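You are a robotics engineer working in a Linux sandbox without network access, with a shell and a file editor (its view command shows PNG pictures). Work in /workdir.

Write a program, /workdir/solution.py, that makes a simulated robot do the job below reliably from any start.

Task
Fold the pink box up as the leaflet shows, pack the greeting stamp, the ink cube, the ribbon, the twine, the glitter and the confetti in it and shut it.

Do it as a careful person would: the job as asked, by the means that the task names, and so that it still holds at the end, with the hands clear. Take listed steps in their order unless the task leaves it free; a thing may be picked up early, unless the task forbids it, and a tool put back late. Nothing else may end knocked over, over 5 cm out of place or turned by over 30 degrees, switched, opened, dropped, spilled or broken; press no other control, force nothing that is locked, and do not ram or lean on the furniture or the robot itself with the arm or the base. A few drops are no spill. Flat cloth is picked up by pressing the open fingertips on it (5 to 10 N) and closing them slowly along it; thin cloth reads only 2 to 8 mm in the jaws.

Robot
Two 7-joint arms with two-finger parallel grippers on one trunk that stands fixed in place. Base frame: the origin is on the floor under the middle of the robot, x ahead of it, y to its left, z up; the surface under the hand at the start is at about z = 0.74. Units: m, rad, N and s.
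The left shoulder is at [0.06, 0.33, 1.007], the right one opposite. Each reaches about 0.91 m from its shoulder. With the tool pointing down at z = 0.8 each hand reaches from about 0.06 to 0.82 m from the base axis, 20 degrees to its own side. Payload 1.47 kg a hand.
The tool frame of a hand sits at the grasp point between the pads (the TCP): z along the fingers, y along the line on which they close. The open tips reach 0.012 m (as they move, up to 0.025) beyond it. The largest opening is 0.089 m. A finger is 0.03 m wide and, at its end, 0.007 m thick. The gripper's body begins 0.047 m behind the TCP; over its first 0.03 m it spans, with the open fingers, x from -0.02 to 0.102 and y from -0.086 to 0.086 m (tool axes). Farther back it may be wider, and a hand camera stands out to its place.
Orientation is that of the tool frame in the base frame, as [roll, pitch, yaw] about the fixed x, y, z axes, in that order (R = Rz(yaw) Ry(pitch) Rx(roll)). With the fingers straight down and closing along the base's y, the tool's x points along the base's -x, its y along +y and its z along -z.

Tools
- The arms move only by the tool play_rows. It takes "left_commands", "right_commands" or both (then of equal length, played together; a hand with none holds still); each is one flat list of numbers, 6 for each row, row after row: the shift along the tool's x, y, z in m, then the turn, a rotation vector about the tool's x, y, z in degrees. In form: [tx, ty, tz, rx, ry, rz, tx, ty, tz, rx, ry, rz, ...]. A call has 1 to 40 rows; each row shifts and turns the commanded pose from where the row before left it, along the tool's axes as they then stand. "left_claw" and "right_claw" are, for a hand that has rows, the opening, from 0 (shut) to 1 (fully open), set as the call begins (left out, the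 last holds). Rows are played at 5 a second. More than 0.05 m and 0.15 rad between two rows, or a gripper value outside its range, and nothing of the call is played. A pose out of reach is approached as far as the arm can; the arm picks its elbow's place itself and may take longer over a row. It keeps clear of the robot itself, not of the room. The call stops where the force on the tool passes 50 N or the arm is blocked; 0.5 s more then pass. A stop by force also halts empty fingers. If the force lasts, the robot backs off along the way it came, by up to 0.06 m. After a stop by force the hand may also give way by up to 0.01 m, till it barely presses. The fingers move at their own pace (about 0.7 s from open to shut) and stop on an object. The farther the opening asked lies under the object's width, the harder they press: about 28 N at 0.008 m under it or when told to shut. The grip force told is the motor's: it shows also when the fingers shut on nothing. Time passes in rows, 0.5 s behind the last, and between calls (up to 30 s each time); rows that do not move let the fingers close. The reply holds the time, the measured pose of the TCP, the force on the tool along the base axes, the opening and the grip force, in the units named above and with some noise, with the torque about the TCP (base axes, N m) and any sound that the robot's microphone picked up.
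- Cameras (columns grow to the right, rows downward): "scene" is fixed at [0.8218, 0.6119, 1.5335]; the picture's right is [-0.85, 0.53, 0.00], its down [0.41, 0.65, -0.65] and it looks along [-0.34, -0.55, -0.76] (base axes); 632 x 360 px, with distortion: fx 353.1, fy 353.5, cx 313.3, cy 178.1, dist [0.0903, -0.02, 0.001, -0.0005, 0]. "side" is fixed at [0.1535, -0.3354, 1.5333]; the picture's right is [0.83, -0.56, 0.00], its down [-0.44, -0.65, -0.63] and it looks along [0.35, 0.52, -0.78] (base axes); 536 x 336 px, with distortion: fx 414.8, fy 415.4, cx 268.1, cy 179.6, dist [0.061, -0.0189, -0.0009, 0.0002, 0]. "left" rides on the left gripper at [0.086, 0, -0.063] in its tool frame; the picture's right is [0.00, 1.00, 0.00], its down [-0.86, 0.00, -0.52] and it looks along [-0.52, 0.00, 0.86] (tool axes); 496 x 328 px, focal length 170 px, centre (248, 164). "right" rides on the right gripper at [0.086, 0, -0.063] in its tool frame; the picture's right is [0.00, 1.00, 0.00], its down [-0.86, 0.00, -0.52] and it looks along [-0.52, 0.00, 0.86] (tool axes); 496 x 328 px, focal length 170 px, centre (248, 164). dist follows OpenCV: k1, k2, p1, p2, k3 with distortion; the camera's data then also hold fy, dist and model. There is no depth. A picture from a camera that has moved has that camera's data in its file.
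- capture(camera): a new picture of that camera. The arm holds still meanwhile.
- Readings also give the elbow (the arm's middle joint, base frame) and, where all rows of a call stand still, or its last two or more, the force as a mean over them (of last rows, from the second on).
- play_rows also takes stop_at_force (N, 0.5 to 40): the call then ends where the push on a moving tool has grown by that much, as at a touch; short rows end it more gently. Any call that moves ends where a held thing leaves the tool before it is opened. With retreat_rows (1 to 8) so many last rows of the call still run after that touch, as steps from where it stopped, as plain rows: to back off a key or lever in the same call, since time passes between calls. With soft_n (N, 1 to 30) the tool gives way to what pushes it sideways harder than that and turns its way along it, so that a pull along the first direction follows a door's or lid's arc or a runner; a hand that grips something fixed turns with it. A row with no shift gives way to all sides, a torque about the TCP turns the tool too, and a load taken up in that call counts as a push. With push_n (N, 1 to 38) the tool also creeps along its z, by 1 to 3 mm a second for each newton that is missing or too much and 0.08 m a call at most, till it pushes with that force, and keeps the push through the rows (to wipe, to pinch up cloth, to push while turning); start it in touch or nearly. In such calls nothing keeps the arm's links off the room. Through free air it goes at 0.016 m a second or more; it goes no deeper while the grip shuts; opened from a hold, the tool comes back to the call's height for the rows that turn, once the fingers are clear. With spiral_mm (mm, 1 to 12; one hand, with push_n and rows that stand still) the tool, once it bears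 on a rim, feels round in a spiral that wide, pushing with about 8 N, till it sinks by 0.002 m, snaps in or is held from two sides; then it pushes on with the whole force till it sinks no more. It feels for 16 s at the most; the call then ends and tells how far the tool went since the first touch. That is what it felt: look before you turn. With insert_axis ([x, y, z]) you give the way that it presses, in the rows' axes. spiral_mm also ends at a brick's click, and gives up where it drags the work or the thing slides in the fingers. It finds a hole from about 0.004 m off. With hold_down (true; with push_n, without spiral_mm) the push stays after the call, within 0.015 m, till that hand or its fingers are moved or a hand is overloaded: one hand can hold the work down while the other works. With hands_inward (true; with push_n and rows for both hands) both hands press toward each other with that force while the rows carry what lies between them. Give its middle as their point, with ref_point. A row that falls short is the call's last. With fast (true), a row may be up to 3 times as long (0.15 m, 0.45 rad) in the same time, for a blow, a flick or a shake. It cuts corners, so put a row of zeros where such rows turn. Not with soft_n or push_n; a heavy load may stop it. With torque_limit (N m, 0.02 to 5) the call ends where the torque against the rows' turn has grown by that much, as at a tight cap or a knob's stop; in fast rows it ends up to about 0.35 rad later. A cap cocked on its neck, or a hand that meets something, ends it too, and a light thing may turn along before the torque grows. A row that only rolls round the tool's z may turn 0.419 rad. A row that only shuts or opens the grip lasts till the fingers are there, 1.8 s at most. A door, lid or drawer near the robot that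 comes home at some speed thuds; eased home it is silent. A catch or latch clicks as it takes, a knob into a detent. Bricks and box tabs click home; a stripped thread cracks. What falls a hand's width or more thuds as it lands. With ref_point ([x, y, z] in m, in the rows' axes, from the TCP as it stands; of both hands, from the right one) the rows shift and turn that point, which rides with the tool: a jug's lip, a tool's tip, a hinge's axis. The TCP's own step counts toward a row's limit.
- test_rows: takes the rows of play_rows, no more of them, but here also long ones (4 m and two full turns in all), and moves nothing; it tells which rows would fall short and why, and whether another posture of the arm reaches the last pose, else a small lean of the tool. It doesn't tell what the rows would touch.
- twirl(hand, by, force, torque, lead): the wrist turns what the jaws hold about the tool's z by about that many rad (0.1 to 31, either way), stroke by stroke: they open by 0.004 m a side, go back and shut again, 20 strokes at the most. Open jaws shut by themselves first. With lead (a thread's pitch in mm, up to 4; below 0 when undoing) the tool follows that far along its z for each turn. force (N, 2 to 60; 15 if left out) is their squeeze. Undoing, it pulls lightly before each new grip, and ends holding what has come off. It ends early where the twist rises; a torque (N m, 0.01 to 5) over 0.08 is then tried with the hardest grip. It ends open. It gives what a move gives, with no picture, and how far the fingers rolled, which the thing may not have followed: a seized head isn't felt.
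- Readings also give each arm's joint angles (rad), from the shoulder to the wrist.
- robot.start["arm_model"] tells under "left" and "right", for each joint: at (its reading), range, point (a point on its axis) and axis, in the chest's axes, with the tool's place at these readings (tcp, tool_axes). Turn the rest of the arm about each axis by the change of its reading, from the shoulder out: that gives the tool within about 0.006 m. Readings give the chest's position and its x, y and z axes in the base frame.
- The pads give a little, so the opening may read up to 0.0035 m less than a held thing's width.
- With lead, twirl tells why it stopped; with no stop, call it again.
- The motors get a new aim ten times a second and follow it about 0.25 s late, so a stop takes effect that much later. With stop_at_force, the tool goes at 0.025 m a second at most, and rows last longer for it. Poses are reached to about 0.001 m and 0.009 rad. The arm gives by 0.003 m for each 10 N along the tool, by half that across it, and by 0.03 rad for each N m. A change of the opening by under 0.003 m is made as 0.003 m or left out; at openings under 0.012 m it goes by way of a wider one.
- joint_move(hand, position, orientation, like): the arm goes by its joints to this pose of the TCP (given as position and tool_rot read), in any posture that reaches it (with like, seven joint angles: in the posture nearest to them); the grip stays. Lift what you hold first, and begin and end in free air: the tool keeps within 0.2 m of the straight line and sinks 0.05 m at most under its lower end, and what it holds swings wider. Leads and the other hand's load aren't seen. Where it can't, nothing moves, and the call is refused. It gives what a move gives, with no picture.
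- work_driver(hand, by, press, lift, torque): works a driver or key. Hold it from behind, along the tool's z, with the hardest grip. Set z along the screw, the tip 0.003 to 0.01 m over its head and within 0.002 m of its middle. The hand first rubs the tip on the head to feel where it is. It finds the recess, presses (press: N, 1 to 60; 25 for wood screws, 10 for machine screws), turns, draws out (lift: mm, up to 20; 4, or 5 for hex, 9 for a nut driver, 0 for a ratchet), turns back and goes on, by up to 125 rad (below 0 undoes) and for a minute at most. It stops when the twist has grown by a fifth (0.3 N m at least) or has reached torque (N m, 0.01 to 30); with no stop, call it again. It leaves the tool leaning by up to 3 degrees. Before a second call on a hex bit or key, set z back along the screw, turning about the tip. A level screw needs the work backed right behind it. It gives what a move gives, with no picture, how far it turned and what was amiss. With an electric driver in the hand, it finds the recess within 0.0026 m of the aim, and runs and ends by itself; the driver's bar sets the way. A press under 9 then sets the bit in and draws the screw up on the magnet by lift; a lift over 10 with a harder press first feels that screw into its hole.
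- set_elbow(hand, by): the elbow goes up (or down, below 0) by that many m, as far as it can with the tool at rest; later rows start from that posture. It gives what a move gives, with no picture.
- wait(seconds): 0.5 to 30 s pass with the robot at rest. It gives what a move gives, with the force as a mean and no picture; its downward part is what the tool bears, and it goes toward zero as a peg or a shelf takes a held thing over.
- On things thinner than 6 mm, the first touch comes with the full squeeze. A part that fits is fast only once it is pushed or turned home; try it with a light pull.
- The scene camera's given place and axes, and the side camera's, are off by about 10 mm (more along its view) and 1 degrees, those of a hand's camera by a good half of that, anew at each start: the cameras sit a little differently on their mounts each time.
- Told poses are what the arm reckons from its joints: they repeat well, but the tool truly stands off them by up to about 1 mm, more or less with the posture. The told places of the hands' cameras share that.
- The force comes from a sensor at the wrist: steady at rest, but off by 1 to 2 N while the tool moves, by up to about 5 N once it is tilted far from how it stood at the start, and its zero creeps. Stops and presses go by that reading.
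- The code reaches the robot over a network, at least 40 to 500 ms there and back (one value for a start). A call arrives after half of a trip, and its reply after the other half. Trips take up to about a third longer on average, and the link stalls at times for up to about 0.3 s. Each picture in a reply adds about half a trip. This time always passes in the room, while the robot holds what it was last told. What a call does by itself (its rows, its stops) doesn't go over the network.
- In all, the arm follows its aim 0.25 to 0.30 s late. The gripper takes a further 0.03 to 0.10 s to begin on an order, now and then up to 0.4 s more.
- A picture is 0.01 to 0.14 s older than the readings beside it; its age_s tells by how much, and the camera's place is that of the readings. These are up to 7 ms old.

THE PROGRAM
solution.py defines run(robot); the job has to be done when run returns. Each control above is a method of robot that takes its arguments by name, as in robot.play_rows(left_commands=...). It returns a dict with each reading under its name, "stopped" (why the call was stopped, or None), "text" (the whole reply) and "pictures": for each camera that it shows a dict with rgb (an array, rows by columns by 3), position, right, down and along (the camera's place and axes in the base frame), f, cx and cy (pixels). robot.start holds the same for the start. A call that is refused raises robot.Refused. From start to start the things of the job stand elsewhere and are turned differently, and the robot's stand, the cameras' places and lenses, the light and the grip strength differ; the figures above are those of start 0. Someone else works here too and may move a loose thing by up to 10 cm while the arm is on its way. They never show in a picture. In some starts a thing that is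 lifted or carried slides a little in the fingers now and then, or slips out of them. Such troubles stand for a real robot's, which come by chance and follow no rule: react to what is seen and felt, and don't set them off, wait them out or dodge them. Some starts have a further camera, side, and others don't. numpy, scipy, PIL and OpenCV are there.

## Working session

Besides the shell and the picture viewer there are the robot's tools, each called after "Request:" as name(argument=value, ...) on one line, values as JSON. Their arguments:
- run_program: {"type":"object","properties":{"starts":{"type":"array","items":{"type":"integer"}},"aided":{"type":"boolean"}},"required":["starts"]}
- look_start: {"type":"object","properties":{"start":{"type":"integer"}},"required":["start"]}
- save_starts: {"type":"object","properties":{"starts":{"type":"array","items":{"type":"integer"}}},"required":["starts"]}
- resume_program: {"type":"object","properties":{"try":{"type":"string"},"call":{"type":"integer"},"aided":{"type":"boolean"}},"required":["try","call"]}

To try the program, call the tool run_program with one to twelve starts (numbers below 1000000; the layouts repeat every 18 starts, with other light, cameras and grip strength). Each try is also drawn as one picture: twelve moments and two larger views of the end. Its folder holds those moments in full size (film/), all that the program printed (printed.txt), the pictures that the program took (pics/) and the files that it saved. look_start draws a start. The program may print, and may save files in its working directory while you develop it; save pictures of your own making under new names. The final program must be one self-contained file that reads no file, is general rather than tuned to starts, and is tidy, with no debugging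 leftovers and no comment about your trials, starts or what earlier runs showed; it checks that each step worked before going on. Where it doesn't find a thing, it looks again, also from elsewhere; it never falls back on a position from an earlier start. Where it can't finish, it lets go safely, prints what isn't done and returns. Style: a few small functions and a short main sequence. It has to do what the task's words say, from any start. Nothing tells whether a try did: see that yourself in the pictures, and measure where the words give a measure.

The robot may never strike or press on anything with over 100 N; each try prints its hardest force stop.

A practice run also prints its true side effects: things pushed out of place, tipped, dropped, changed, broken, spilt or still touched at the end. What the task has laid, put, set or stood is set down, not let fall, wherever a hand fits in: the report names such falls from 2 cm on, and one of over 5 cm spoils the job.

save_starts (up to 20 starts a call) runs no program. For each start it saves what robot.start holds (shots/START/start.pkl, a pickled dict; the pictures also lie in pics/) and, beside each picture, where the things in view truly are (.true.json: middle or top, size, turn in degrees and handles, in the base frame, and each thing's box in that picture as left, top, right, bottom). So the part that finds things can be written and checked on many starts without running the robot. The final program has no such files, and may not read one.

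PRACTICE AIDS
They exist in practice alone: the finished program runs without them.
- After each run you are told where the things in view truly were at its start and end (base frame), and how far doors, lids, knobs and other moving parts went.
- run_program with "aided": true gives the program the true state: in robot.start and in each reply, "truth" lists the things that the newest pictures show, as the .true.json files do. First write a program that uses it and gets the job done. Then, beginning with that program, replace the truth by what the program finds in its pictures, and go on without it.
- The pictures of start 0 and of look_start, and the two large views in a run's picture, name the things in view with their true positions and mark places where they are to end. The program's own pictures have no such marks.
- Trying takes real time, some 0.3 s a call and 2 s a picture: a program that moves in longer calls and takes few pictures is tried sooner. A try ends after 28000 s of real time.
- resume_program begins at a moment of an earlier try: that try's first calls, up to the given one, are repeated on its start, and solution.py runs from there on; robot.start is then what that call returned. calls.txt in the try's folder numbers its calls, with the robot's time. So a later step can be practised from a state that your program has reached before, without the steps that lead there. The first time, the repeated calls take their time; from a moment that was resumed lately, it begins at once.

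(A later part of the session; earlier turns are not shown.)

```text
truly, at the start (base frame, m): pink box middle [0.544, 0.278, 0.741], turned -25.0 degrees; greeting stamp middle [0.493, -0.037, 0.757], turned -56.0 degrees; pink box inside top [0.545, 0.28, 0.743], turned -25.0 degrees; ink cube middle [0.539, -0.114, 0.757], turned -70.0 degrees; ribbon middle [0.65, 0.046, 0.757], turned -71.0 degrees; twine middle [0.693, -0.035, 0.757], turned -53.0 degrees; glitter middle [0.569, 0.007, 0.757], turned -55.0 degrees; confetti middle [0.612, -0.075, 0.757], turned -69.0 degrees; pink box inner wall middle [0.483, 0.149, 0.741], turned to -0.0 degrees (shut 90.0, open 0.0); pink box left front ear middle [0.392, 0.248, 0.741], turned to -0.0 degrees (shut 90.0, open 0.0); pink box wall top middle [0.494, 0.172, 0.741], turned to -0.0 degrees (shut 90.0, open 0.0); pink box front wall middle [0.505, 0.197, 0.741], turned to -0.0 degrees (shut 90.0, open 0.0); pink box left side middle [0.431, 0.332, 0.741], turned to 0.0 degrees (shut 90.0, open 0.0); project board middle [0.593, -0.035, 0.744], turned -62.0 degrees; pink box right front ear middle [0.617, 0.141, 0.741], turned to -0.0 degrees (shut 90.0, open 0.0); pink box left back ear middle [0.47, 0.413, 0.741], turned to 0.0 degrees (shut 90.0, open 0.0)
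truly, at the end (base frame, m): pink box middle [0.394, 0.196, 0.741], turned -82.0 degrees; greeting stamp middle [0.373, 0.189, 0.752], turned 9.0 degrees; pink box inside top [0.395, 0.196, 0.743], turned -82.0 degrees; ink cube middle [0.422, 0.202, 0.752], turned 8.0 degrees; ribbon middle [0.363, 0.251, 0.752], turned 60.0 degrees; twine middle [0.428, 0.144, 0.752], turned -15.0 degrees; glitter middle [0.366, 0.116, 0.752], turned -130.0 degrees; confetti middle [0.414, 0.261, 0.752], turned -1.0 degrees; pink box wall top middle [0.331, 0.187, 0.789], turned to 82.2 degrees (shut 90.0, open 0.0); pink box lid flap middle [0.339, 0.188, 0.781], turned to 90.6 degrees (shut 90.0, open 0.0); pink box front wall middle [0.327, 0.187, 0.765], turned to 89.4 degrees (shut 90.0, open 0.0); pink box inner wall middle [0.334, 0.188, 0.766], turned to 96.9 degrees (shut 90.0, open 0.0); pink box lid middle [0.401, 0.197, 0.794], turned to 87.6 degrees (shut 90.0, open 0.0); pink box right front ear middle [0.34, 0.115, 0.766], turned to 89.6 degrees (shut 90.0, open 0.0); pink box back wall middle [0.461, 0.204, 0.765], turned to 86.9 degrees (shut 90.0, open 0.0); pink box left front ear middle [0.321, 0.259, 0.766], turned to 89.6 degrees (shut 90.0, open 0.0)
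truly, parts that move: pink box inner wall turns from 90 (shut) to 0 (open) degrees: -0 at the start, -0 to 109.1 on the way, 96.9 at the end; pink box left front ear turns from 90 (shut) to 0 (open) degrees: -0 at the start, -10.7 to 99.6 on the way, 89.6 at the end; pink box wall top turns from 90 (shut) to 0 (open) degrees: -0 at the start, -0 to 98.3 on the way, 82.2 at the end; pink box front wall turns from 90 (shut) to 0 (open) degrees: -0 at the start, -0 to 90.5 on the way, 89.4 at the end; pink box left side turns from 90 (shut) to 0 (open) degrees: 0 at the start, 0 to 139.6 on the way, 89 at the end; pink box right front ear turns from 90 (shut) to 0 (open) degrees: -0 at the start, -8.3 to 100 on the way, 89.6 at the end; pink box left back ear turns from 90 (shut) to 0 (open) degrees: 0 at the start, -10.6 to 172 on the way, 89.3 at the end; pink box back wall turns from 90 (shut) to 0 (open) degrees: -0 at the start, -0.4 to 90.5 on the way, 86.9 at the end
The glitter slipped from the jaws over the box and could not be taken up again.
DONE

start 97: the program ran to its end; ended at 795 s after 435 calls; force stops 0; side effects: none; picture: runs/058_start97/film.png
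truly, at the start (base frame, m): pink box middle [0.485, 0.143, 0.741], turned -83.0 degrees; greeting stamp middle [0.683, -0.261, 0.757], turned 129.0 degrees; pink box inside top [0.487, 0.143, 0.743], turned -83.0 degrees; ink cube middle [0.629, -0.188, 0.757], turned 115.0 degrees; ribbon middle [0.533, -0.358, 0.757], turned 114.0 degrees; twine middle [0.483, -0.281, 0.757], turned 132.0 degrees; glitter middle [0.611, -0.311, 0.757], turned 130.0 degrees; confetti middle [0.56, -0.234, 0.757], turned 116.0 degrees; pink box right side middle [0.502, 0.019, 0.741], turned to 0.0 degrees (shut 90.0, open 0.0); pink box front wall middle [0.396, 0.131, 0.741], turned to -0.0 degrees (shut 90.0, open 0.0); pink box right front ear middle [0.41, 0.007, 0.741], turned to -0.0 degrees (shut 90.0, open 0.0); pink box wall top middle [0.369, 0.128, 0.741], turned to -0.0 degrees (shut 90.0, open 0.0); pink box inner wall middle [0.343, 0.124, 0.741], turned to -0.0 degrees (shut 90.0, open 0.0); pink box back wall middle [0.575, 0.154, 0.741], turned to -0.0 degrees (shut 90.0, open 0.0); pink box right back ear middle [0.591, 0.03, 0.741], turned to 0.0 degrees (shut 90.0, open 0.0); pink box left side middle [0.469, 0.267, 0.741], turned to 0.0 degrees (shut 90.0, open 0.0)
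truly, at the end (base frame, m): pink box middle [0.404, 0.186, 0.741], turned -87.0 degrees; greeting stamp middle [0.384, 0.182, 0.752], turned -177.0 degrees; pink box inside top [0.406, 0.186, 0.743], turned -87.0 degrees; ink cube middle [0.432, 0.192, 0.752], turned -87.0 degrees; ribbon middle [0.38, 0.246, 0.752], turned -152.0 degrees; twine middle [0.433, 0.131, 0.752], turned -134.0 degrees; glitter middle [0.386, 0.124, 0.752], turned 28.0 degrees; confetti middle [0.43, 0.251, 0.752], turned -166.0 degrees; pink box wall top middle [0.341, 0.183, 0.789], turned to 82.8 degrees (shut 90.0, open 0.0); pink box front wall middle [0.337, 0.183, 0.765], turned to 89.4 degrees (shut 90.0, open 0.0); pink box lid flap middle [0.349, 0.183, 0.77], turned to 87.1 degrees (shut 90.0, open 0.0); pink box inner wall middle [0.345, 0.183, 0.766], turned to 96.2 degrees (shut 90.0, open 0.0); pink box lid middle [0.411, 0.186, 0.789], turned to 92.5 degrees (shut 90.0, open 0.0); pink box back wall middle [0.472, 0.189, 0.765], turned to 87.3 degrees (shut 90.0, open 0.0); pink box left front ear middle [0.337, 0.256, 0.765], turned to 89.6 degrees (shut 90.0, open 0.0); pink box right front ear middle [0.344, 0.11, 0.765], turned to 89.6 degrees (shut 90.0, open 0.0)
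truly, parts that move: pink box right side turns from 90 (shut) to 0 (open) degrees: 0 at the start, 0 to 138 on the way, 88.8 at the end; pink box front wall turns from 90 (shut) to 0 (open) degrees: -0 at the start, -0 to 90.5 on the way, 89.4 at the end; pink box right front ear turns from 90 (shut) to 0 (open) degrees: -0 at the start, -7.3 to 96.9 on the way, 89.6 at the end; pink box wall top turns from 90 (shut) to 0 (open) degrees: -0 at the start, -0 to 98.1 on the way, 82.8 at the end; pink box inner wall turns from 90 (shut) to 0 (open) degrees: -0 at the start, -0 to 108.6 on the way, 96.2 at the end; pink box back wall turns from 90 (shut) to 0 (open) degrees: -0 at the start, -0.4 to 90.5 on the way, 87.3 at the end; pink box right back ear turns from 90 (shut) to 0 (open) degrees: 0 at the start, -7.2 to 172 on the way, 89.5 at the end; pink box left side turns from 90 (shut) to 0 (open) degrees: 0 at the start, 0 to 138.8 on the way, 88.9 at the end
DONE

start 99: the program ran to its end; ended at 937 s after 498 calls; force stops 0; side effects: none; picture: runs/058_start99/film.png
truly, at the start (base frame, m): pink box middle [0.427, 0.138, 0.741], turned -10.0 degrees; greeting stamp middle [0.599, -0.182, 0.757], turned 109.0 degrees; pink box inside top [0.427, 0.14, 0.743], turned -10.0 degrees; ink cube middle [0.574, -0.095, 0.757], turned 95.0 degrees; ribbon middle [0.426, -0.223, 0.757], turned 94.0 degrees; twine middle [0.405, -0.133, 0.757], turned 113.0 degrees; glitter middle [0.514, -0.205, 0.757], turned 110.0 degrees; confetti middle [0.493, -0.115, 0.757], turned 97.0 degrees; pink box right side middle [0.55, 0.116, 0.741], turned to 0.0 degrees (shut 90.0, open 0.0); pink box front wall middle [0.411, 0.049, 0.741],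 turned to -0.0 degrees (shut 90.0, open 0.0); pink box back wall middle [0.442, 0.227, 0.741], turned to -0.0 degrees (shut 90.0, open 0.0); pink box right front ear middle [0.534, 0.025, 0.741], turned to -0.0 degrees (shut 90.0, open 0.0); pink box wall top middle [0.406, 0.022, 0.741], turned to -0.0 degrees (shut 90.0, open 0.0); pink box right back ear middle [0.565, 0.205, 0.741], turned to 0.0 degrees (shut 90.0, open 0.0); project board middle [0.501, -0.158, 0.744], turned 103.0 degrees; pink box inner wall middle [0.402, -0.004, 0.741], turned to -0.0 degrees (shut 90.0, open 0.0)
truly, at the end (base frame, m): pink box middle [0.403, 0.181, 0.741], turned -86.0 degrees; greeting stamp middle [0.382, 0.175, 0.752], turned -177.0 degrees; pink box inside top [0.405, 0.181, 0.743], turned -86.0 degrees; ink cube middle [0.431, 0.186, 0.752], turned -176.0 degrees; ribbon middle [0.377, 0.239, 0.752], turned -146.0 degrees; twine middle [0.434, 0.125, 0.752], turned -90.0 degrees; glitter middle [0.383, 0.115, 0.752], turned -111.0 degrees; confetti middle [0.426, 0.243, 0.752], turned 158.0 degrees; pink box wall top middle [0.34, 0.177, 0.789], turned to 82.1 degrees (shut 90.0, open 0.0); pink box lid flap middle [0.348, 0.177, 0.771], turned to 87.7 degrees (shut 90.0, open 0.0); pink box front wall middle [0.337, 0.176, 0.765], turned to 89.4 degrees (shut 90.0, open 0.0); pink box inner wall middle [0.344, 0.177, 0.766], turned to 96.9 degrees (shut 90.0, open 0.0); pink box lid middle [0.41, 0.181, 0.79], turned to 91.7 degrees (shut 90.0, open 0.0); pink box back wall middle [0.471, 0.185, 0.765], turned to 87.2 degrees (shut 90.0, open 0.0); pink box right front ear middle [0.345, 0.104, 0.766], turned to 89.6 degrees (shut 90.0, open 0.0); pink box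 left front ear middle [0.335, 0.249, 0.766], turned to 89.6 degrees (shut 90.0, open 0.0)
truly, parts that move: pink box right side turns from 90 (shut) to 0 (open) degrees: 0 at the start, 0 to 139 on the way, 88.8 at the end; pink box front wall turns from 90 (shut) to 0 (open) degrees: -0 at the start, -0 to 90.5 on the way, 89.4 at the end; pink box back wall turns from 90 (shut) to 0 (open) degrees: -0 at the start, -0.4 to 90.6 on the way, 87.2 at the end; pink box right front ear turns from 90 (shut) to 0 (open) degrees: -0 at the start, -9.4 to 98 on the way, 89.6 at the end; pink box wall top turns from 90 (shut) to 0 (open) degrees: -0 at the start, -0 to 97.9 on the way, 82.1 at the end; pink box right back ear turns from 90 (shut) to 0 (open) degrees: 0 at the start, -9.3 to 172 on the way, 89.5 at the end; pink box inner wall turns from 90 (shut) to 0 (open) degrees: -0 at the start, -0 to 109.4 on the way, 96.9 at the end; pink box lid turns from 90 (shut) to 0 (open) degrees: -0 at the start, -0.5 to 91.7 on the way, 91.7 at the end
DONE

start 100: the program ran to its end; ended at 846 s after 451 calls; force stops 0; side effects: none; picture: runs/058_start100/film.png
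truly, at the start (base frame, m): pink box middle [0.386, 0.184, 0.741], turned -96.0 degrees; greeting stamp middle [0.562, -0.251, 0.757], turned 16.0 degrees; pink box inside top [0.387, 0.183, 0.743], turned -96.0 degrees; ink cube middle [0.65, -0.231, 0.757], turned 2.0 degrees; ribbon middle [0.532, -0.075, 0.757], turned 1.0 degrees; twine middle [0.623, -0.06, 0.757], turned 19.0 degrees; glitter middle [0.544, -0.165, 0.757], turned 17.0 degrees; confetti middle [0.635, -0.149, 0.757], turned 3.0 degrees; pink box back wall middle [0.475, 0.174, 0.741], turned to -0.0 degrees (shut 90.0, open 0.0); pink box right back ear middle [0.461, 0.049, 0.741], turned to 0.0 degrees (shut 90.0, open 0.0); pink box right side middle [0.372, 0.059, 0.741], turned to 0.0 degrees (shut 90.0, open 0.0); pink box lid middle [0.56, 0.164, 0.741], turned to -0.0 degrees (shut 90.0, open 0.0); pink box right lid wing middle [0.55, 0.05, 0.741], turned to 0.0 degrees (shut 90.0, open 0.0); pink box front wall middle [0.296, 0.194, 0.741], turned to -0.0 degrees (shut 90.0, open 0.0); pink box left back ear middle [0.489, 0.298, 0.741], turned to 0.0 degrees (shut 90.0, open 0.0); pink box left side middle [0.4, 0.308, 0.741], turned to 0.0 degrees (shut 90.0, open 0.0)
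truly, at the end (base frame, m): pink box middle [0.407, 0.183, 0.741], turned -87.0 degrees; greeting stamp middle [0.388, 0.179, 0.752], turned -176.0 degrees; pink box inside top [0.408, 0.183, 0.743], turned -87.0 degrees; ink cube middle [0.436, 0.189, 0.752], turned 94.0 degrees; twine middle [0.439, 0.128, 0.752], turned 164.0 degrees; glitter middle [0.39, 0.12, 0.752], turned 95.0 degrees; confetti middle [0.434, 0.248, 0.752], turned 105.0 degrees; pink box wall top middle [0.343, 0.179, 0.789], turned to 82.9 degrees (shut 90.0, open 0.0); pink box lid flap middle [0.352, 0.179, 0.776], turned to 89.1 degrees (shut 90.0, open 0.0); pink box front wall middle [0.34, 0.179, 0.765], turned to 89.4 degrees (shut 90.0, open 0.0); pink box inner wall middle [0.347, 0.179, 0.766], turned to 96.2 degrees (shut 90.0, open 0.0); pink box lid middle [0.414, 0.183, 0.792], turned to 89.9 degrees (shut 90.0, open 0.0); pink box left front ear middle [0.339, 0.252, 0.766], turned to 89.6 degrees (shut 90.0, open 0.0); pink box right front ear middle [0.348, 0.106, 0.766], turned to 89.6 degrees (shut 90.0, open 0.0); pink box back wall middle [0.474, 0.187, 0.765], turned to 87.0 degrees (shut 90.0, open 0.0); pink box left back ear middle [0.466, 0.262, 0.765], turned to 89.3 degrees (shut 90.0, open 0.0)
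truly, parts that move: pink box back wall turns from 90 (shut) to 0 (open) degrees: -0 at the start, -0.4 to 90.5 on the way, 87 at the end; pink box right back ear turns from 90 (shut) to 0 (open) degrees: 0 at the start, -9 to 171.7 on the way, 89.3 at the end; pink box right side turns from 90 (shut) to 0 (open) degrees: 0 at the start, 0 to 138.8 on the way, 88.8 at the end; pink box lid turns from 90 (shut) to 0 (open) degrees: -0 at the start, -0.9 to 89.9 on the way, 89.9 at the end; pink box right lid wing turns from 90 (shut) to 0 (open) degrees: 0 at the start, 0 to 163.7 on the way, 93.9 at the end; pink box front wall turns from 90 (shut) to 0 (open) degrees: -0 at the start, -0 to 90.5 on the way, 89.4 at the end; pink box left back ear turns from 90 (shut) to 0 (open) degrees: 0 at the start, -7.2 to 172 on the way, 89.3 at the end; pink box left side turns from 90 (shut) to 0 (open) degrees: 0 at the start, 0 to 138 on the way, 88.8 at the end
DONE

start 103: the program ran to its end; ended at 1280 s after 521 calls; force stops 0; side effects: ink cube was let fall 3 cm into its place; picture: runs/058_start103/film.png
truly, at the start (base frame, m): pink box middle [0.572, 0.28, 0.741], turned 41.0 degrees; greeting stamp middle [0.664, -0.236, 0.757], turned 69.0 degrees; pink box inside top [0.571, 0.282, 0.743], turned 41.0 degrees; ink cube middle [0.701, -0.154, 0.757], turned 55.0 degrees; ribbon middle [0.506, -0.154, 0.757], turned 54.0 degrees; twine middle [0.548, -0.072, 0.757], turned 72.0 degrees; glitter middle [0.585, -0.198, 0.757], turned 70.0 degrees; confetti middle [0.627, -0.116, 0.757], turned 56.0 degrees; pink box left side middle [0.478, 0.198, 0.741], turned to 0.0 degrees (shut 90.0, open 0.0); pink box left back ear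 middle [0.419, 0.266, 0.741], turned to 0.0 degrees (shut 90.0, open 0.0); pink box left front ear middle [0.538, 0.129, 0.741], turned to -0.0 degrees (shut 90.0, open 0.0); pink box left lid wing middle [0.369, 0.34, 0.741], turned to 0.0 degrees (shut 90.0, open 0.0); pink box back wall middle [0.513, 0.349, 0.741], turned to -0.0 degrees (shut 90.0, open 0.0); pink box front wall middle [0.631, 0.212, 0.741], turned to -0.0 degrees (shut 90.0, open 0.0); pink box wall top middle [0.649, 0.192, 0.741], turned to -0.0 degrees (shut 90.0, open 0.0); pink box lid middle [0.457, 0.413, 0.741], turned to -0.0 degrees (shut 90.0, open 0.0)
truly, at the end (base frame, m): pink box middle [0.4, 0.182, 0.741], turned -87.0 degrees; greeting stamp middle [0.379, 0.178, 0.752], turned -176.0 degrees; pink box inside top [0.401, 0.182, 0.743], turned -87.0 degrees; ink cube middle [0.408, 0.098, 0.76], turned 101.0 degrees; ribbon middle [0.375, 0.241, 0.752], turned -145.0 degrees; twine middle [0.441, 0.129, 0.752], turned 136.0 degrees; glitter middle [0.372, 0.118, 0.752], turned 148.0 degrees; confetti middle [0.425, 0.246, 0.752], turned 135.0 degrees; pink box wall top middle [0.336, 0.179, 0.789], turned to 82.6 degrees (shut 90.0, open 0.0); pink box lid flap middle [0.345, 0.179, 0.772], turned to 87.9 degrees (shut 90.0, open 0.0); pink box front wall middle [0.333, 0.178, 0.765], turned to 89.4 degrees (shut 90.0, open 0.0); pink box inner wall middle [0.34, 0.179, 0.766], turned to 96.4 degrees (shut 90.0, open 0.0); pink box lid middle [0.407, 0.183, 0.79], turned to 91.6 degrees (shut 90.0, open 0.0); pink box back wall middle [0.467, 0.186, 0.765], turned to 87.2 degrees (shut 90.0, open 0.0); pink box left front ear middle [0.332, 0.251, 0.766], turned to 89.6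 degrees (shut 90.0, open 0.0); pink box right front ear middle [0.341, 0.106, 0.766], turned to 89.6 degrees (shut 90.0, open 0.0)
truly, parts that move: pink box left side turns from 90 (shut) to 0 (open) degrees: 0 at the start, 0 to 139 on the way, 89 at the end; pink box left back ear turns from 90 (shut) to 0 (open) degrees: 0 at the start, -9.3 to 171.9 on the way, 89.4 at the end; pink box left front ear turns from 90 (shut) to 0 (open) degrees: -0 at the start, -9.3 to 99 on the way, 89.6 at the end; pink box left lid wing turns from 90 (shut) to 0 (open) degrees: 0 at the start, 0 to 165.1 on the way, 95.8 at the end; pink box back wall turns from 90 (shut) to 0 (open) degrees: -0 at the start, -0.4 to 90.6 on the way, 87.2 at the end; pink box front wall turns from 90 (shut) to 0 (open) degrees: -0 at the start, -0 to 90.5 on the way, 89.4 at the end; pink box wall top turns from 90 (shut) to 0 (open) degrees: -0 at the start, -0 to 98.3 on the way, 82.6 at the end; pink box lid turns from 90 (shut) to 0 (open) degrees: -0 at the start, -0.7 to 91.6 on the way, 91.6 at the end
The ink cube slipped from the jaws over the box and could not be taken up again.
DONE

start 104: the program ran to its end; ended at 1109 s after 576 calls; force stops 0; side effects: confetti was let fall 3 cm into its place; picture: runs/058_start104/film.png
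truly, at the start (base frame, m): pink box middle [0.537, 0.252, 0.741], turned -15.0 degrees; greeting stamp middle [0.553, -0.278, 0.757], turned 0.0 degrees; pink box inside top [0.537, 0.253, 0.743], turned -15.0 degrees; ink cube middle [0.643, -0.283, 0.757], turned -14.0 degrees; ribbon middle [0.573, -0.101, 0.757], turned -15.0 degrees; twine middle [0.664, -0.111, 0.757], turned 3.0 degrees; glitter middle [0.56, -0.19, 0.757], turned 1.0 degrees; confetti middle [0.651, -0.2, 0.757], turned -13.0 degrees; pink box inner wall middle [0.499, 0.113, 0.741], turned to -0.0 degrees (shut 90.0, open 0.0); pink box wall top middle [0.506, 0.139, 0.741], turned to -0.0 degrees (shut 90.0, open 0.0); pink box front wall middle [0.513, 0.165, 0.741], turned to -0.0 degrees (shut 90.0, open 0.0); pink box left front ear middle [0.392, 0.195, 0.741], turned to -0.0 degrees (shut 90.0, open 0.0); pink box left side middle [0.416, 0.285, 0.741], turned to 0.0 degrees (shut 90.0, open 0.0); pink box right front ear middle [0.633, 0.13, 0.741], turned to -0.0 degrees (shut 90.0, open 0.0); pink box right side middle [0.658, 0.219, 0.741], turned to 0.0 degrees (shut 90.0, open 0.0); pink box left back ear middle [0.44, 0.371, 0.741], turned to 0.0 degrees (shut 90.0, open 0.0)
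truly, at the end (base frame, m): pink box middle [0.418, 0.178, 0.741], turned -87.0 degrees; greeting stamp middle [0.399, 0.169, 0.752], turned 93.0 degrees; pink box inside top [0.42, 0.179, 0.743], turned -87.0 degrees; ink cube middle [0.442, 0.182, 0.752], turned 94.0 degrees; ribbon middle [0.396, 0.234, 0.752], turned 115.0 degrees; twine middle [0.445, 0.122, 0.752], turned 81.0 degrees; glitter middle [0.398, 0.119, 0.752], turned -26.0 degrees; confetti middle [0.415, 0.088, 0.762], turned 13.0 degrees; pink box wall top middle [0.355, 0.175, 0.789], turned to 81.8 degrees (shut 90.0, open 0.0); pink box front wall middle [0.351, 0.175, 0.765], turned to 89.4 degrees (shut 90.0, open 0.0); pink box inner wall middle [0.358, 0.175, 0.766], turned to 97.2 degrees (shut 90.0, open 0.0); pink box left front ear middle [0.351, 0.248, 0.766], turned to 89.6 degrees (shut 90.0, open 0.0); pink box right front ear middle [0.359, 0.102, 0.766], turned to 89.6 degrees (shut 90.0, open 0.0); pink box left side middle [0.413, 0.28, 0.765], turned to 88.8 degrees (shut 90.0, open 0.0); pink box right side middle [0.423, 0.077, 0.765], turned to 88.8 degrees (shut 90.0, open 0.0); pink box lid flap middle [0.513, 0.183, 0.91], turned to 61.8 degrees (shut 90.0, open 0.0)
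truly, parts that move: pink box inner wall turns from 90 (shut) to 0 (open) degrees: -0 at the start, -0 to 109.2 on the way, 97.2 at the end; pink box wall top turns from 90 (shut) to 0 (open) degrees: -0 at the start, -0 to 98 on the way, 81.8 at the end; pink box front wall turns from 90 (shut) to 0 (open) degrees: -0 at the start, -0 to 90.5 on the way, 89.4 at the end; pink box left front ear turns from 90 (shut) to 0 (open) degrees: -0 at the start, -9.6 to 101.1 on the way, 89.6 at the end; pink box left side turns from 90 (shut) to 0 (open) degrees: 0 at the start, 0 to 139.1 on the way, 88.8 at the end; pink box right front ear turns from 90 (shut) to 0 (open) degrees: -0 at the start, -6.3 to 96.9 on the way, 89.6 at the end; pink box right side turns from 90 (shut) to 0 (open) degrees: 0 at the start, 0 to 137.5 on the way, 88.8 at the end; pink box left back ear turns from 90 (shut) to 0 (open) degrees: 0 at the start, -9.6 to 171.9 on the way, 93.6 at the end
The confetti slipped from the jaws over the box and could not be taken up again.
FAILED 11 shut the lid the lid does not stay shut call 573

start 105: the program ran to its end; ended at 770 s after 428 calls; force stops 0; side effects: none; picture: runs/058_start105/film.png
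truly, at the start (base frame, m): pink box middle [0.464, 0.156, 0.741], turned -107.0 degrees; greeting stamp middle [0.562, -0.281, 0.757], turned 82.0 degrees; pink box inside top [0.466, 0.156, 0.743], turned -107.0 degrees; ink cube middle [0.579, -0.192, 0.757], turned 68.0 degrees; ribbon middle [0.389, -0.237, 0.757], turned 67.0 degrees; twine middle [0.412, -0.148, 0.757], turned 85.0 degrees; glitter middle [0.476, -0.262, 0.757], turned 83.0 degrees; confetti middle [0.498, -0.173, 0.757], turned 69.0 degrees; project board middle [0.485, -0.215, 0.744], turned 76.0 degrees; pink box right side middle [0.428, 0.036, 0.741], turned to 0.0 degrees (shut 90.0, open 0.0); pink box front wall middle [0.378, 0.182, 0.741], turned to -0.0 degrees (shut 90.0, open 0.0); pink box back wall middle [0.551, 0.13, 0.741], turned to -0.0 degrees (shut 90.0, open 0.0); pink box right back ear middle [0.514, 0.011, 0.741], turned to 0.0 degrees (shut 90.0, open 0.0); pink box right front ear middle [0.34, 0.063, 0.741], turned to -0.0 degrees (shut 90.0, open 0.0); pink box wall top middle [0.352, 0.19, 0.741], turned to -0.0 degrees (shut 90.0, open 0.0); pink box inner wall middle [0.327, 0.198, 0.741], turned to -0.0 degrees (shut 90.0, open 0.0)
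truly, at the end (base frame, m): pink box middle [0.404, 0.187, 0.741], turned -87.0 degrees; greeting stamp middle [0.383, 0.183, 0.752], turned -176.0 degrees; pink box inside top [0.405, 0.187, 0.743], turned -87.0 degrees; ink cube middle [0.432, 0.194, 0.752], turned -86.0 degrees; ribbon middle [0.378, 0.246, 0.752], turned 145.0 degrees; twine middle [0.434, 0.133, 0.752], turned 149.0 degrees; glitter middle [0.387, 0.124, 0.752], turned 161.0 degrees; confetti middle [0.427, 0.252, 0.752], turned 148.0 degrees; pink box wall top middle [0.34, 0.183, 0.789], turned to 82.2 degrees (shut 90.0, open 0.0); pink box lid flap middle [0.349, 0.184, 0.773], turned to 88.2 degrees (shut 90.0, open 0.0); pink box front wall middle [0.337, 0.183, 0.765], turned to 89.4 degrees (shut 90.0, open 0.0); pink box inner wall middle [0.344, 0.184, 0.766], turned to 96.8 degrees (shut 90.0, open 0.0); pink box lid middle [0.411, 0.188, 0.79], turned to 91.1 degrees (shut 90.0, open 0.0); pink box right front ear middle [0.345, 0.111, 0.766], turned to 89.6 degrees (shut 90.0, open 0.0); pink box back wall middle [0.471, 0.191, 0.765], turned to 87.2 degrees (shut 90.0, open 0.0); pink box left front ear middle [0.336, 0.256, 0.766], turned to 89.6 degrees (shut 90.0, open 0.0)
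truly, parts that move: pink box right side turns from 90 (shut) to 0 (open) degrees: 0 at the start, 0 to 139.5 on the way, 88.8 at the end; pink box front wall turns from 90 (shut) to 0 (open) degrees: -0 at the start, -0 to 90.6 on the way, 89.4 at the end; pink box back wall turns from 90 (shut) to 0 (open) degrees: -0 at the start, -0.4 to 90.5 on the way, 87.2 at the end; pink box right back ear turns from 90 (shut) to 0 (open) degrees: 0 at the start, -10.3 to 172 on the way, 89.4 at the end; pink box right front ear turns from 90 (shut) to 0 (open) degrees: -0 at the start, -10.3 to 96.4 on the way, 89.6 at the end; pink box wall top turns from 90 (shut) to 0 (open) degrees: -0 at the start, -0 to 98.4 on the way, 82.2 at the end; pink box inner wall turns from 90 (shut) to 0 (open) degrees: -0 at the start, -0 to 108.7 on the way, 96.8 at the end; pink box left front ear turns from 90 (shut) to 0 (open) degrees: -0 at the start, -8.6 to 100.8 on the way, 89.6 at the end
DONE

start 106: the program ran to its end; ended at 861 s after 473 calls; force stops 0; side effects: none; picture: runs/058_start106/film.png
truly, at the start (base frame, m): pink box middle [0.478, 0.109, 0.741], turned 98.0 degrees; greeting stamp middle [0.424, -0.105, 0.757], turned -169.0 degrees; pink box inside top [0.476, 0.109, 0.743], turned 98.0 degrees; ink cube middle [0.335, -0.118, 0.757], turned 177.0 degrees; ribbon middle [0.44, -0.282, 0.757], turned 176.0 degrees; twine middle [0.349, -0.291, 0.757], turned -165.0 degrees; glitter middle [0.435, -0.192, 0.757], turned -168.0 degrees; confetti middle [0.343, -0.201, 0.757], turned 179.0 degrees; pink box left side middle [0.496, -0.015, 0.741], turned to 0.0 degrees (shut 90.0, open 0.0); pink box back wall middle [0.389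, 0.096, 0.741], turned to -0.0 degrees (shut 90.0, open 0.0); pink box left back ear middle [0.408, -0.028, 0.741], turned to 0.0 degrees (shut 90.0, open 0.0); pink box front wall middle [0.567, 0.122, 0.741], turned to -0.0 degrees (shut 90.0, open 0.0); pink box left front ear middle [0.588, -0.001, 0.741], turned to -0.0 degrees (shut 90.0, open 0.0); pink box wall top middle [0.594, 0.126, 0.741], turned to -0.0 degrees (shut 90.0, open 0.0); pink box lid middle [0.305, 0.083, 0.741], turned to 0.0 degrees (shut 90.0, open 0.0); pink box left lid wing middle [0.319, -0.031, 0.741], turned to 0.0 degrees (shut 90.0, open 0.0)
truly, at the end (base frame, m): pink box middle [0.402, 0.185, 0.741], turned -86.0 degrees; greeting stamp middle [0.379, 0.177, 0.752], turned -86.0 degrees; pink box inside top [0.403, 0.185, 0.743], turned -86.0 degrees; ink cube middle [0.428, 0.19, 0.752], turned -86.0 degrees; ribbon middle [0.377, 0.243, 0.752], turned -90.0 degrees; twine middle [0.432, 0.131, 0.752], turned -102.0 degrees; glitter middle [0.387, 0.123, 0.752], turned -80.0 degrees; confetti middle [0.424, 0.25, 0.752], turned -118.0 degrees; pink box wall top middle [0.338, 0.181, 0.789], turned to 82.7 degrees (shut 90.0, open 0.0); pink box front wall middle [0.335, 0.181, 0.765], turned to 89.4 degrees (shut 90.0, open 0.0); pink box lid flap middle [0.347, 0.181, 0.769], turned to 87.0 degrees (shut 90.0, open 0.0); pink box inner wall middle [0.342, 0.181, 0.766], turned to 96.4 degrees (shut 90.0, open 0.0); pink box lid middle [0.409, 0.185, 0.789], turned to 92.6 degrees (shut 90.0, open 0.0); pink box back wall middle [0.469, 0.189, 0.765], turned to 87.3 degrees (shut 90.0, open 0.0); pink box left front ear middle [0.334, 0.253, 0.765], turned to 89.6 degrees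 (shut 90.0, open 0.0); pink box right back ear middle [0.47, 0.114, 0.765], turned to 89.5 degrees (shut 90.0, open 0.0)
truly, parts that move: pink box left side turns from 90 (shut) to 0 (open) degrees: 0 at the start, 0 to 139.8 on the way, 89.2 at the end; pink box back wall turns from 90 (shut) to 0 (open) degrees: -0 at the start, -0.4 to 90.5 on the way, 87.3 at the end; pink box left back ear turns from 90 (shut) to 0 (open) degrees: 0 at the start, -11 to 172 on the way, 89.4 at the end; pink box front wall turns from 90 (shut) to 0 (open) degrees: -0 at the start, -0 to 90.5 on the way, 89.4 at the end; pink box left front ear turns from 90 (shut) to 0 (open) degrees: -0 at the start, -11 to 96.7 on the way, 89.6 at the end; pink box wall top turns from 90 (shut) to 0 (open) degrees: -0 at the start, -0 to 97.7 on the way, 82.7 at the end; pink box lid turns from 90 (shut) to 0 (open) degrees: 0 at the start, -0.7 to 92.6 on the way, 92.6 at the end; pink box left lid wing turns from 90 (shut) to 0 (open) degrees: 0 at the start, 0 to 166.4 on the way, 95.2 at the end
DONE

start 107: the program ran to its end; ended at 1236 s after 549 calls; force stops 0; side effects: confetti was let fall 4 cm into its place; picture: runs/058_start107/film.png
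truly, at the start (base frame, m): pink box middle [0.546, 0.185, 0.741], turned 4.0 degrees; greeting stamp middle [0.691, -0.174, 0.757], turned 106.0 degrees; pink box inside top [0.546, 0.187, 0.743], turned 4.0 degrees; ink cube middle [0.67, -0.086, 0.757], turned 92.0 degrees; ribbon middle [0.516, -0.205, 0.757], turned 91.0 degrees; twine middle [0.5, -0.114, 0.757], turned 110.0 degrees; glitter middle [0.605, -0.192, 0.757], turned 107.0 degrees; confetti middle [0.589, -0.102, 0.757], turned 94.0 degrees; pink box left front ear middle [0.428, 0.084, 0.741], turned to -0.0 degrees (shut 90.0, open 0.0); pink box left side middle [0.421, 0.177, 0.741], turned to 0.0 degrees (shut 90.0, open 0.0); project board middle [0.594, -0.145, 0.744], turned 100.0 degrees; pink box front wall middle [0.553, 0.095, 0.741], turned to -0.0 degrees (shut 90.0, open 0.0); pink box wall top middle [0.554, 0.068, 0.741], turned to -0.0 degrees (shut 90.0, open 0.0); pink box inner wall middle [0.556, 0.042, 0.741], turned to -0.0 degrees (shut 90.0, open 0.0); pink box left back ear middle [0.416, 0.266, 0.741], turned to 0.0 degrees (shut 90.0, open 0.0); napkin middle [0.608, -0.582, 0.763], its own corners [[0.628, -0.554, 0.742], [0.659, -0.623, 0.76], [0.683, -0.635, 0.787], [0.515, -0.649, 0.74]], 27% lying open
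truly, at the end (base frame, m): pink box middle [0.405, 0.179, 0.741], turned -86.0 degrees; greeting stamp middle [0.385, 0.177, 0.752], turned -87.0 degrees; pink box inside top [0.407, 0.18, 0.743], turned -86.0 degrees; ink cube middle [0.432, 0.189, 0.752], turned -178.0 degrees; ribbon middle [0.379, 0.236, 0.752], turned -120.0 degrees; twine middle [0.435, 0.124, 0.752], turned 174.0 degrees; glitter middle [0.388, 0.117, 0.752], turned -143.0 degrees; confetti middle [0.43, 0.162, 0.763], turned 169.0 degrees; pink box wall top middle [0.342, 0.175, 0.789], turned to 82.6 degrees (shut 90.0, open 0.0); pink box lid flap middle [0.35, 0.176, 0.779], turned to 90.1 degrees (shut 90.0, open 0.0); pink box front wall middle [0.339, 0.175, 0.765], turned to 89.4 degrees (shut 90.0, open 0.0); pink box inner wall middle [0.346, 0.175, 0.766], turned to 96.4 degrees (shut 90.0, open 0.0); pink box lid middle [0.413, 0.18, 0.793], turned to 88.4 degrees (shut 90.0, open 0.0); pink box right front ear middle [0.347, 0.103, 0.766], turned to 89.6 degrees (shut 90.0, open 0.0); pink box left front ear middle [0.337, 0.248, 0.766], turned to 89.6 degrees (shut 90.0, open 0.0); pink box back wall middle [0.473, 0.184, 0.765], turned to 86.9 degrees (shut 90.0, open 0.0)
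truly, parts that move: pink box left front ear turns from 90 (shut) to 0 (open) degrees: -0 at the start, -11.3 to 99.2 on the way, 89.6 at the end; pink box left side turns from 90 (shut) to 0 (open) degrees: 0 at the start, 0 to 139.9 on the way, 88.9 at the end; pink box front wall turns from 90 (shut) to 0 (open) degrees: -0 at the start, -0 to 90.6 on the way, 89.4 at the end; pink box wall top turns from 90 (shut) to 0 (open) degrees: -0 at the start, -0 to 98.2 on the way, 82.6 at the end; pink box inner wall turns from 90 (shut) to 0 (open) degrees: -0 at the start, -0 to 108.7 on the way, 96.4 at the end; pink box left back ear turns from 90 (shut) to 0 (open) degrees: 0 at the start, -11.3 to 172 on the way, 89.3 at the end; pink box left lid wing turns from 90 (shut) to 0 (open) degrees: 0 at the start, 0 to 165.3 on the way, 95.4 at the end; pink box back wall turns from 90 (shut) to 0 (open) degrees: -0 at the start, -0.4 to 90.5 on the way, 86.9 at the end
The confetti slipped from the jaws over the box and could not be taken up again.
DONE
```

```bash
cd /workdir; python3 sm.py 058 | cut -c1-420; for n in 93 95 103 104 107; do echo == $n; grep -E "DROP|FALLEN" runs/058_start$n/log.txt | cut -c1-130; done; cat runs/058*/log.txt | grep -c DROP
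```

```text
## start100 |0@0 |1@14 385,186,-97 |2@26 459,187,-86 (rs82) (ls83) |3@67 (lbe90lfe49) (rbe92rfe49) |4@111 |5@124 (fw16) |6@140 |7@166 |8@178 395,185,-86 (rw95) (lw95) (f62) |9@238 (bw35) (bw30) |10@250 403,178,-86 263:left look281:d4[1,-2|0]0.082 |11@431 (bw35) (l68) 444:left (bw85l90f90) |end@451
## start103 |0@0 |1@14 572,281,41 |2@50 459,185,-86 (rs84) (ls83) |3@91 (lbe94lfe52) (rbe96rfe49) |4@135 |5@148 (fw18) |6@164 |7@190 |8@202 395,185,-86 (rw95) (lw95) (f68) |9@262 (bw37) (bw29) |10@274 403,181,-87 look301:d2[2,2|0]0.130 look418:d2[3,2|0]0.088 look436:d5[4,2|0]0.034 |11@489 (bw35) (l51) (bw48l33f59) (bw49) (l68) 515:left (bw94l90f90) |end@521
## start104 |0@0 |1@14 538,253,-15 |2@38 460,185,-86 (rs78) (ls83) |3@79 83:left 85:left (lbe98lfe46) (rbe89rfe52) |4@125 |5@138 (fw14) |6@154 |7@181 |8@193 395,185,-86 (rw95) (lw96) (f64) |9@253 (bw36) (bw31) |10@265 405,179,-86 look318:d4[-1,-3|0]0.120 look392:d4[-4,-3|0]0.098 look447:d3[2,-4|0]0.073 |11@537 (bw36) look546:d2[-1,-1|0]0.076 (l50) (bw54l26f60) look552:d1[0,-4|0]0.021 (bw54) look558:d3[-1,-1|0]0.077 (
   !FAILED Failed('the lid does not stay shut') 

## start105 |0@0 |1@14 464,158,-107 |2@38 455,196,-86 (rs82) (ls82) |3@79 (lbe93lfe48) (rbe92rfe48) |4@123 |5@136 (fw17) |6@152 |7@178 |8@190 395,185,-86 (rw95) (lw95) (f67) |9@250 (bw37) (bw30) |10@262 403,179,-86 look294:d4[1,-1|0]0.078 |11@408 (bw36) (l68) 422:left (bw90l91f90) |end@428
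## start106 |0@0 |1@14 476,110,-262 look26:d5[-4,1|1]0.046 |2@62 408,187,-88 (rs80) look103:d3[-2,2|0]0.095 (ls80) |3@103 107:left (lbe93lfe49) (rbe91rfe50) |4@148 |5@161 (fw18) |6@177 look185:d1[-2,2|1]0.112 |7@203 |8@215 375,185,-86 (rw95) look242:d3[2,5|0]0.020 look247:d1[1,4|1]0.030 look259:d4[0,1|0]0.081 (lw95) (f66) |9@275 look277:d1[None,None|None]0.076 (bw36) (bw29) |10@287 402,178,-87 look302:d2[1,1|0]0.110 
## start107 |0@0 |1@14 546,185,4 |2@38 460,185,-86 (rs83) (ls83) |3@79 (lbe92lfe47) (rbe92rfe49) |4@123 |5@136 (fw16) |6@152 |7@178 |8@190 395,185,-86 (rw95) (lw95) (f65) |9@250 (bw37) (bw30) |10@262 403,178,-86 look315:d2[0,1|0]0.093 |11@529 (bw35) (l67) 542:left (bw89l90f90) |end@549
## start90 |0@0 |1@14 427,224,-42 |2@26 460,186,-86 (rs83) (ls81) |3@67 (lbe93lfe48) (rbe92rfe49) |4@111 |5@124 (fw16) |6@140 |7@166 |8@178 395,185,-86 (rw95) (lw95) (f67) |9@238 (bw37) (bw27) |10@250 403,179,-87 look265:d3[1,-1|0]0.074 |11@486 (bw36) (l68) 499:left (bw90l90f90) |end@506
## start91 |0@0 |1@14 460,108,-55 |2@26 444,185,-86 (rs83) (ls83) |3@67 (lbe90lfe48) (rbe90rfe49) |4@111 123:F-5,-8,34 |5@124 look127:d1[-1,4|0]0.021 (fw20) |6@140 |7@167 |8@179 395,185,-86 (rw96) (lw95) (f65) |9@239 (bw36) (bw30) |10@251 402,178,-86 |11@472 (bw35) (l68) 486:left (bw86l90f90) |end@492
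## start93 |0@0 |1@14 541,283,10 |2@38 448,200,-84 (rs83) look79:d4[-4,0|0]0.049 (ls80) |3@79 83:left (lbe94lfe49) (rbe93rfe47) |4@124 136:F-3,-8,34 |5@137 (fw17) |6@153 |7@179 |8@191 395,190,-84 (rw95) (lw95) (f65) |9@251 (bw37) (bw30) |10@263 403,180,-86 look351:d2[2,4|0]0.023  sight 517 conf None  sight 519 conf None  sight 521 conf None  sight 523 conf None  sight 525 conf None  sight 527 conf None 
   !FAILED Failed('the confetti was not found') 

## start95 |0@0 |1@14 546,279,-25 |2@38 435,231,-78 (rs82) (ls82) |3@79 (lbe93lfe49) (rbe93rfe50) |4@123 |5@136 (fw18) |6@152 |7@178 |8@190 370,210,-76 (rw95) (lw95) (f66) |9@250 (bw36) (bw29) |10@262 395,194,-83 look277:d2[1,-2|0]0.087 |11@479 (bw36) (l67) 492:left look499:d3[-4,0|0]0.039 (bw89l90f90) |end@499
## start97 |0@0 |1@14 485,143,-82 |2@26 460,186,-86 (rs82) (ls83) |3@67 (lbe92lfe51) (rbe94rfe48) |4@111 123:F-3,-9,36 |5@124 (fw19) |6@140 |7@166 |8@178 395,185,-86 (rw95) (lw95) (f67) |9@238 (bw35) (bw29) |10@250 403,178,-86 look265:d4[1,-1|0]0.077 |11@415 (bw36) (l68) 428:left (bw87l91f90) |end@435
## start99 |0@0 |1@14 427,137,-10 |2@26 415,175,-88 (rs82) (ls83) |3@67 72:left (lbe98lfe47) (rbe92rfe49) |4@112 124:F-3,-11,34 |5@125 (fw18) |6@141 |7@169 |8@181 380,180,-84 (rw95) look225:d1[-1,0|0]0.086 (lw95) (f64) |9@241 (bw36) (bw29) |10@253 403,180,-86 look268:d3[0,-1|0]0.092 339:left look399:d2[1,0|0]0.086 |11@478 (bw35) (l68) 491:left (bw91l90f90) |end@498
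== 93
DROP greeting stamp 278 from 87,3 81,8,17 90 173.0
  FALLEN 286 gree 409,127,740 0.61 (-6, (90, 270)) ('-2,0,0', 'true', '81,8,17', 90, 173.0)
  FALLEN 305 gree 389,19,740 0.43 (0, None) ('-4,0,0', 'true', '173,-23,9', 0, -176.0)
DROP ink cube 334 from 2,24 3,26,12 0 -82.0
  FALLEN 342 ink  422,226,740 0.66 (6, None) ('2,1,0', 'true', '3,26,12', 0, -82.0)
DROP ribbon 369 from 44,0 45,2,12 0 177.0
  FALLEN 377 ribb 400,185,740 0.74 (0, None) ('0,-1,0', 'true', '45,2,12', 0, 177.0)
DROP twine 404 from 59,26 60,29,12 0 -176.0
  FALLEN 412 twin 429,154,740 0.79 (0, None) ('-2,-1,0', 'true', '60,29,12', 0, -176.0)
DROP glitter 451 from 113,3 117,3,20 86 178.0
  FALLEN 459 glit 407,111,740 0.45 (84, (0, 180)) ('0,1,0', 'true', '117,3,20', 86, 178.0)
  FALLEN 478 glit 385,24,740 0.65 (0, None) ('0,-1,0', 'true', '169,-15,9', 180, -128.0)
DROP confetti 507 from 117,3 114,13,20 91 -176.0
  FALLEN 515 conf 414,44,740 0.29 (96, (0, 180)) ('-13,-1,0', 'true', '114,13,20', 91, -176.0)
== 95
DROP ribbon 313 from 88,3 41,1,12 180 -22.0
  FALLEN 321 ribb 405,144,740 0.76 (0, None) ('2,0,0', 'true', '41,1,12', 180, -22.0)
DROP twine 348 from 115,3 173,2,9 180 -68.0
  FALLEN 356 twin 415,79,740 0.72 (0, None) ('1,1,0', 'true', '173,2,9', 180, -68.0)
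DROP glitter 385 from 64,3 79,-38,12 180 -130.0
  FALLEN 393 glit 400,177,740 0.82 (0, None) ('2,1,0', 'true', '79,-38,12', 180, -130.0)
  FALLEN 405 glit 369,116,762 0.74 (0, None) ('3,0,0', 'true', '79,-38,12', 180, -130.0)
  FALLEN 417 glit 370,115,762 0.75 (0, (0, 180)) ('2,1,9', 'true', '79,-38,12', 180, -130.0)
  FALLEN 433 glit 369,116,771 0.76 (0, None) ('3,1,0', 'true', '78,-38,12', 180, -130.0)
  FALLEN 445 glit 370,117,762 0.77 (0, None) ('2,0,0', 'true', '78,-38,12', 180, -130.0)
  FALLEN 457 glit 369,116,762 0.77 (0, None) ('3,1,0', 'true', '78,-38,12', 180, -130.0)
== 103
DROP ink cube 319 from 102,3 103,6,58 1 91.0
  FALLEN 327 ink  409,114,740 0.31 (0, (0, 180)) ('-122,-44,-41', 'true', '103,6,58', 1, 91.0)
  FALLEN 335 ink  409,114,740 0.31 (0, (0, 180)) ('-122,-44,-41', 'true', '103,6,58', 1, 91.0)
  FALLEN 343 ink  409,114,740 0.31 (0, (0, 180)) ('-122,-44,-41', 'true', '103,6,58', 1, 91.0)
  FALLEN 351 ink  409,114,740 0.31 (0, (0, 180)) ('-122,-44,-41', 'true', '103,6,58', 1, 91.0)
  FALLEN 359 ink  409,114,740 0.30 (0, (0, 180)) ('-122,-44,-41', 'true', '103,6,58', 1, 91.0)
  FALLEN 367 ink  409,114,740 0.31 (0, (0, 180)) ('-122,-44,-41', 'true', '103,6,58', 1, 91.0)
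DROP ribbon 380 from 91,3 56,6,26 42 157.0
  FALLEN 388 ribb 408,127,740 0.63 (96, (0, 180)) ('-2,0,-3', 'true', '56,6,26', 42, 157.0)
  FALLEN 407 ribb 387,20,740 0.57 (0, None) ('-1,3,0', 'true', '158,-25,9', 0, 152.0)
== 104
DROP greeting stamp 280 from 59,2 60,1,12 0 93.0
  FALLEN 288 gree 413,117,740 0.69 (-90, (90, 270)) ('1,-1,6', 'true', '60,1,12', 0, 93.0)
  FALLEN 307 gree 393,18,740 0.50 (6, None) ('2,0,0', 'true', '139,-24,9', 0, 5.0)
DROP ribbon 354 from -31,-16 -41,-21,22 26 46.0
  FALLEN 362 ribb 385,253,740 0.69 (84, (0, 180)) ('0,0,1', 'true', '-41,-21,22', 26, 46.0)
  FALLEN 381 ribb 393,17,740 0.57 (0, None) ('2,-1,0', 'true', '154,-23,9', 0, 51.0)
DROP glitter 428 from 105,3 177,0,9 180 -76.0
  FALLEN 436 glit 415,97,740 0.76 (0, None) ('1,-3,0', 'true', '177,0,9', 180, -76.0)
DROP confetti 465 from 95,3 92,-8,23 87 10.0
  FALLEN 473 conf 421,62,740 0.42 (96, (0, 180)) ('26,-1,0', 'true', '92,-8,23', 87, 10.0)
  FALLEN 485 conf 434,87,772 0.39 (96, (0, 180)) ('26,-2,0', 'true', '93,-7,23', 87, 10.0)
  FALLEN 497 conf 435,86,772 0.38 (96, (0, 180)) ('27,-1,0', 'true', '93,-7,23', 87, 10.0)
  FALLEN 509 conf 436,87,772 0.41 (96, (0, 180)) ('26,-2,0', 'true', '93,-7,23', 87, 10.0)
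  FALLEN 521 conf 435,86,772 0.39 (96, (0, 180)) ('27,-1,0', 'true', '93,-7,23', 87, 10.0)
  FALLEN 533 conf 436,87,772 0.41 (96, (0, 180)) ('26,-2,0', 'true', '93,-7,23', 87, 10.0)
== 107
DROP greeting stamp 277 from 102,3 189,13,9 0 150.0
  FALLEN 285 gree 414,75,740 0.39 (-30, (90, 270)) ('1,0,8', 'true', '189,13,9', 0, 150.0)
  FALLEN 304 gree 390,17,740 0.45 (6, None) ('-3,2,0', 'true', '141,-23,9', 0, -176.0)
DROP ribbon 351 from 119,3 137,1,24 90 -176.0
  FALLEN 359 ribb 413,79,740 0.60 (96, (0, 180)) ('0,1,0', 'true', '137,1,24', 90, -176.0)
  FALLEN 378 ribb 389,18,740 0.63 (0, None) ('2,-14,-14', 'true', '155,-24,24', 133, -172.0)
DROP glitter 425 from 100,3 51,-7,23 130 -136.0
  FALLEN 433 glit 411,110,740 0.59 (168, (0, 180)) ('1,0,2', 'true', '51,-7,23', 130, -136.0)
  FALLEN 452 glit 388,21,740 0.79 (0, None) ('0,1,0', 'true', '148,-24,9', 180, 138.0)
DROP confetti 481 from 11,12 22,35,22 85 34.0
  FALLEN 489 conf 417,181,740 0.29 (84, (0, 180)) ('1,2,1', 'true', '22,35,22', 85, 34.0)
  FALLEN 497 conf 417,181,740 0.28 (84, (0, 180)) ('1,2,1', 'true', '22,35,22', 85, 34.0)
  FALLEN 505 conf 417,181,740 0.27 (84, (0, 180)) ('1,2,1', 'true', '22,35,22', 85, 34.0)
  FALLEN 513 conf 417,181,740 0.29 (96, (0, 180)) ('3,-74,3', 'true', '22,35,22', 85, 34.0)
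  FALLEN 521 conf 417,181,740 0.28 (96, (0, 180)) ('1,-74,3', 'true', '22,35,22', 85, 34.0)
  FALLEN 529 conf 417,181,740 0.28 (108, (0, 180)) ('-11,0,1', 'true', '22,35,22', 85, 34.0)
38
```

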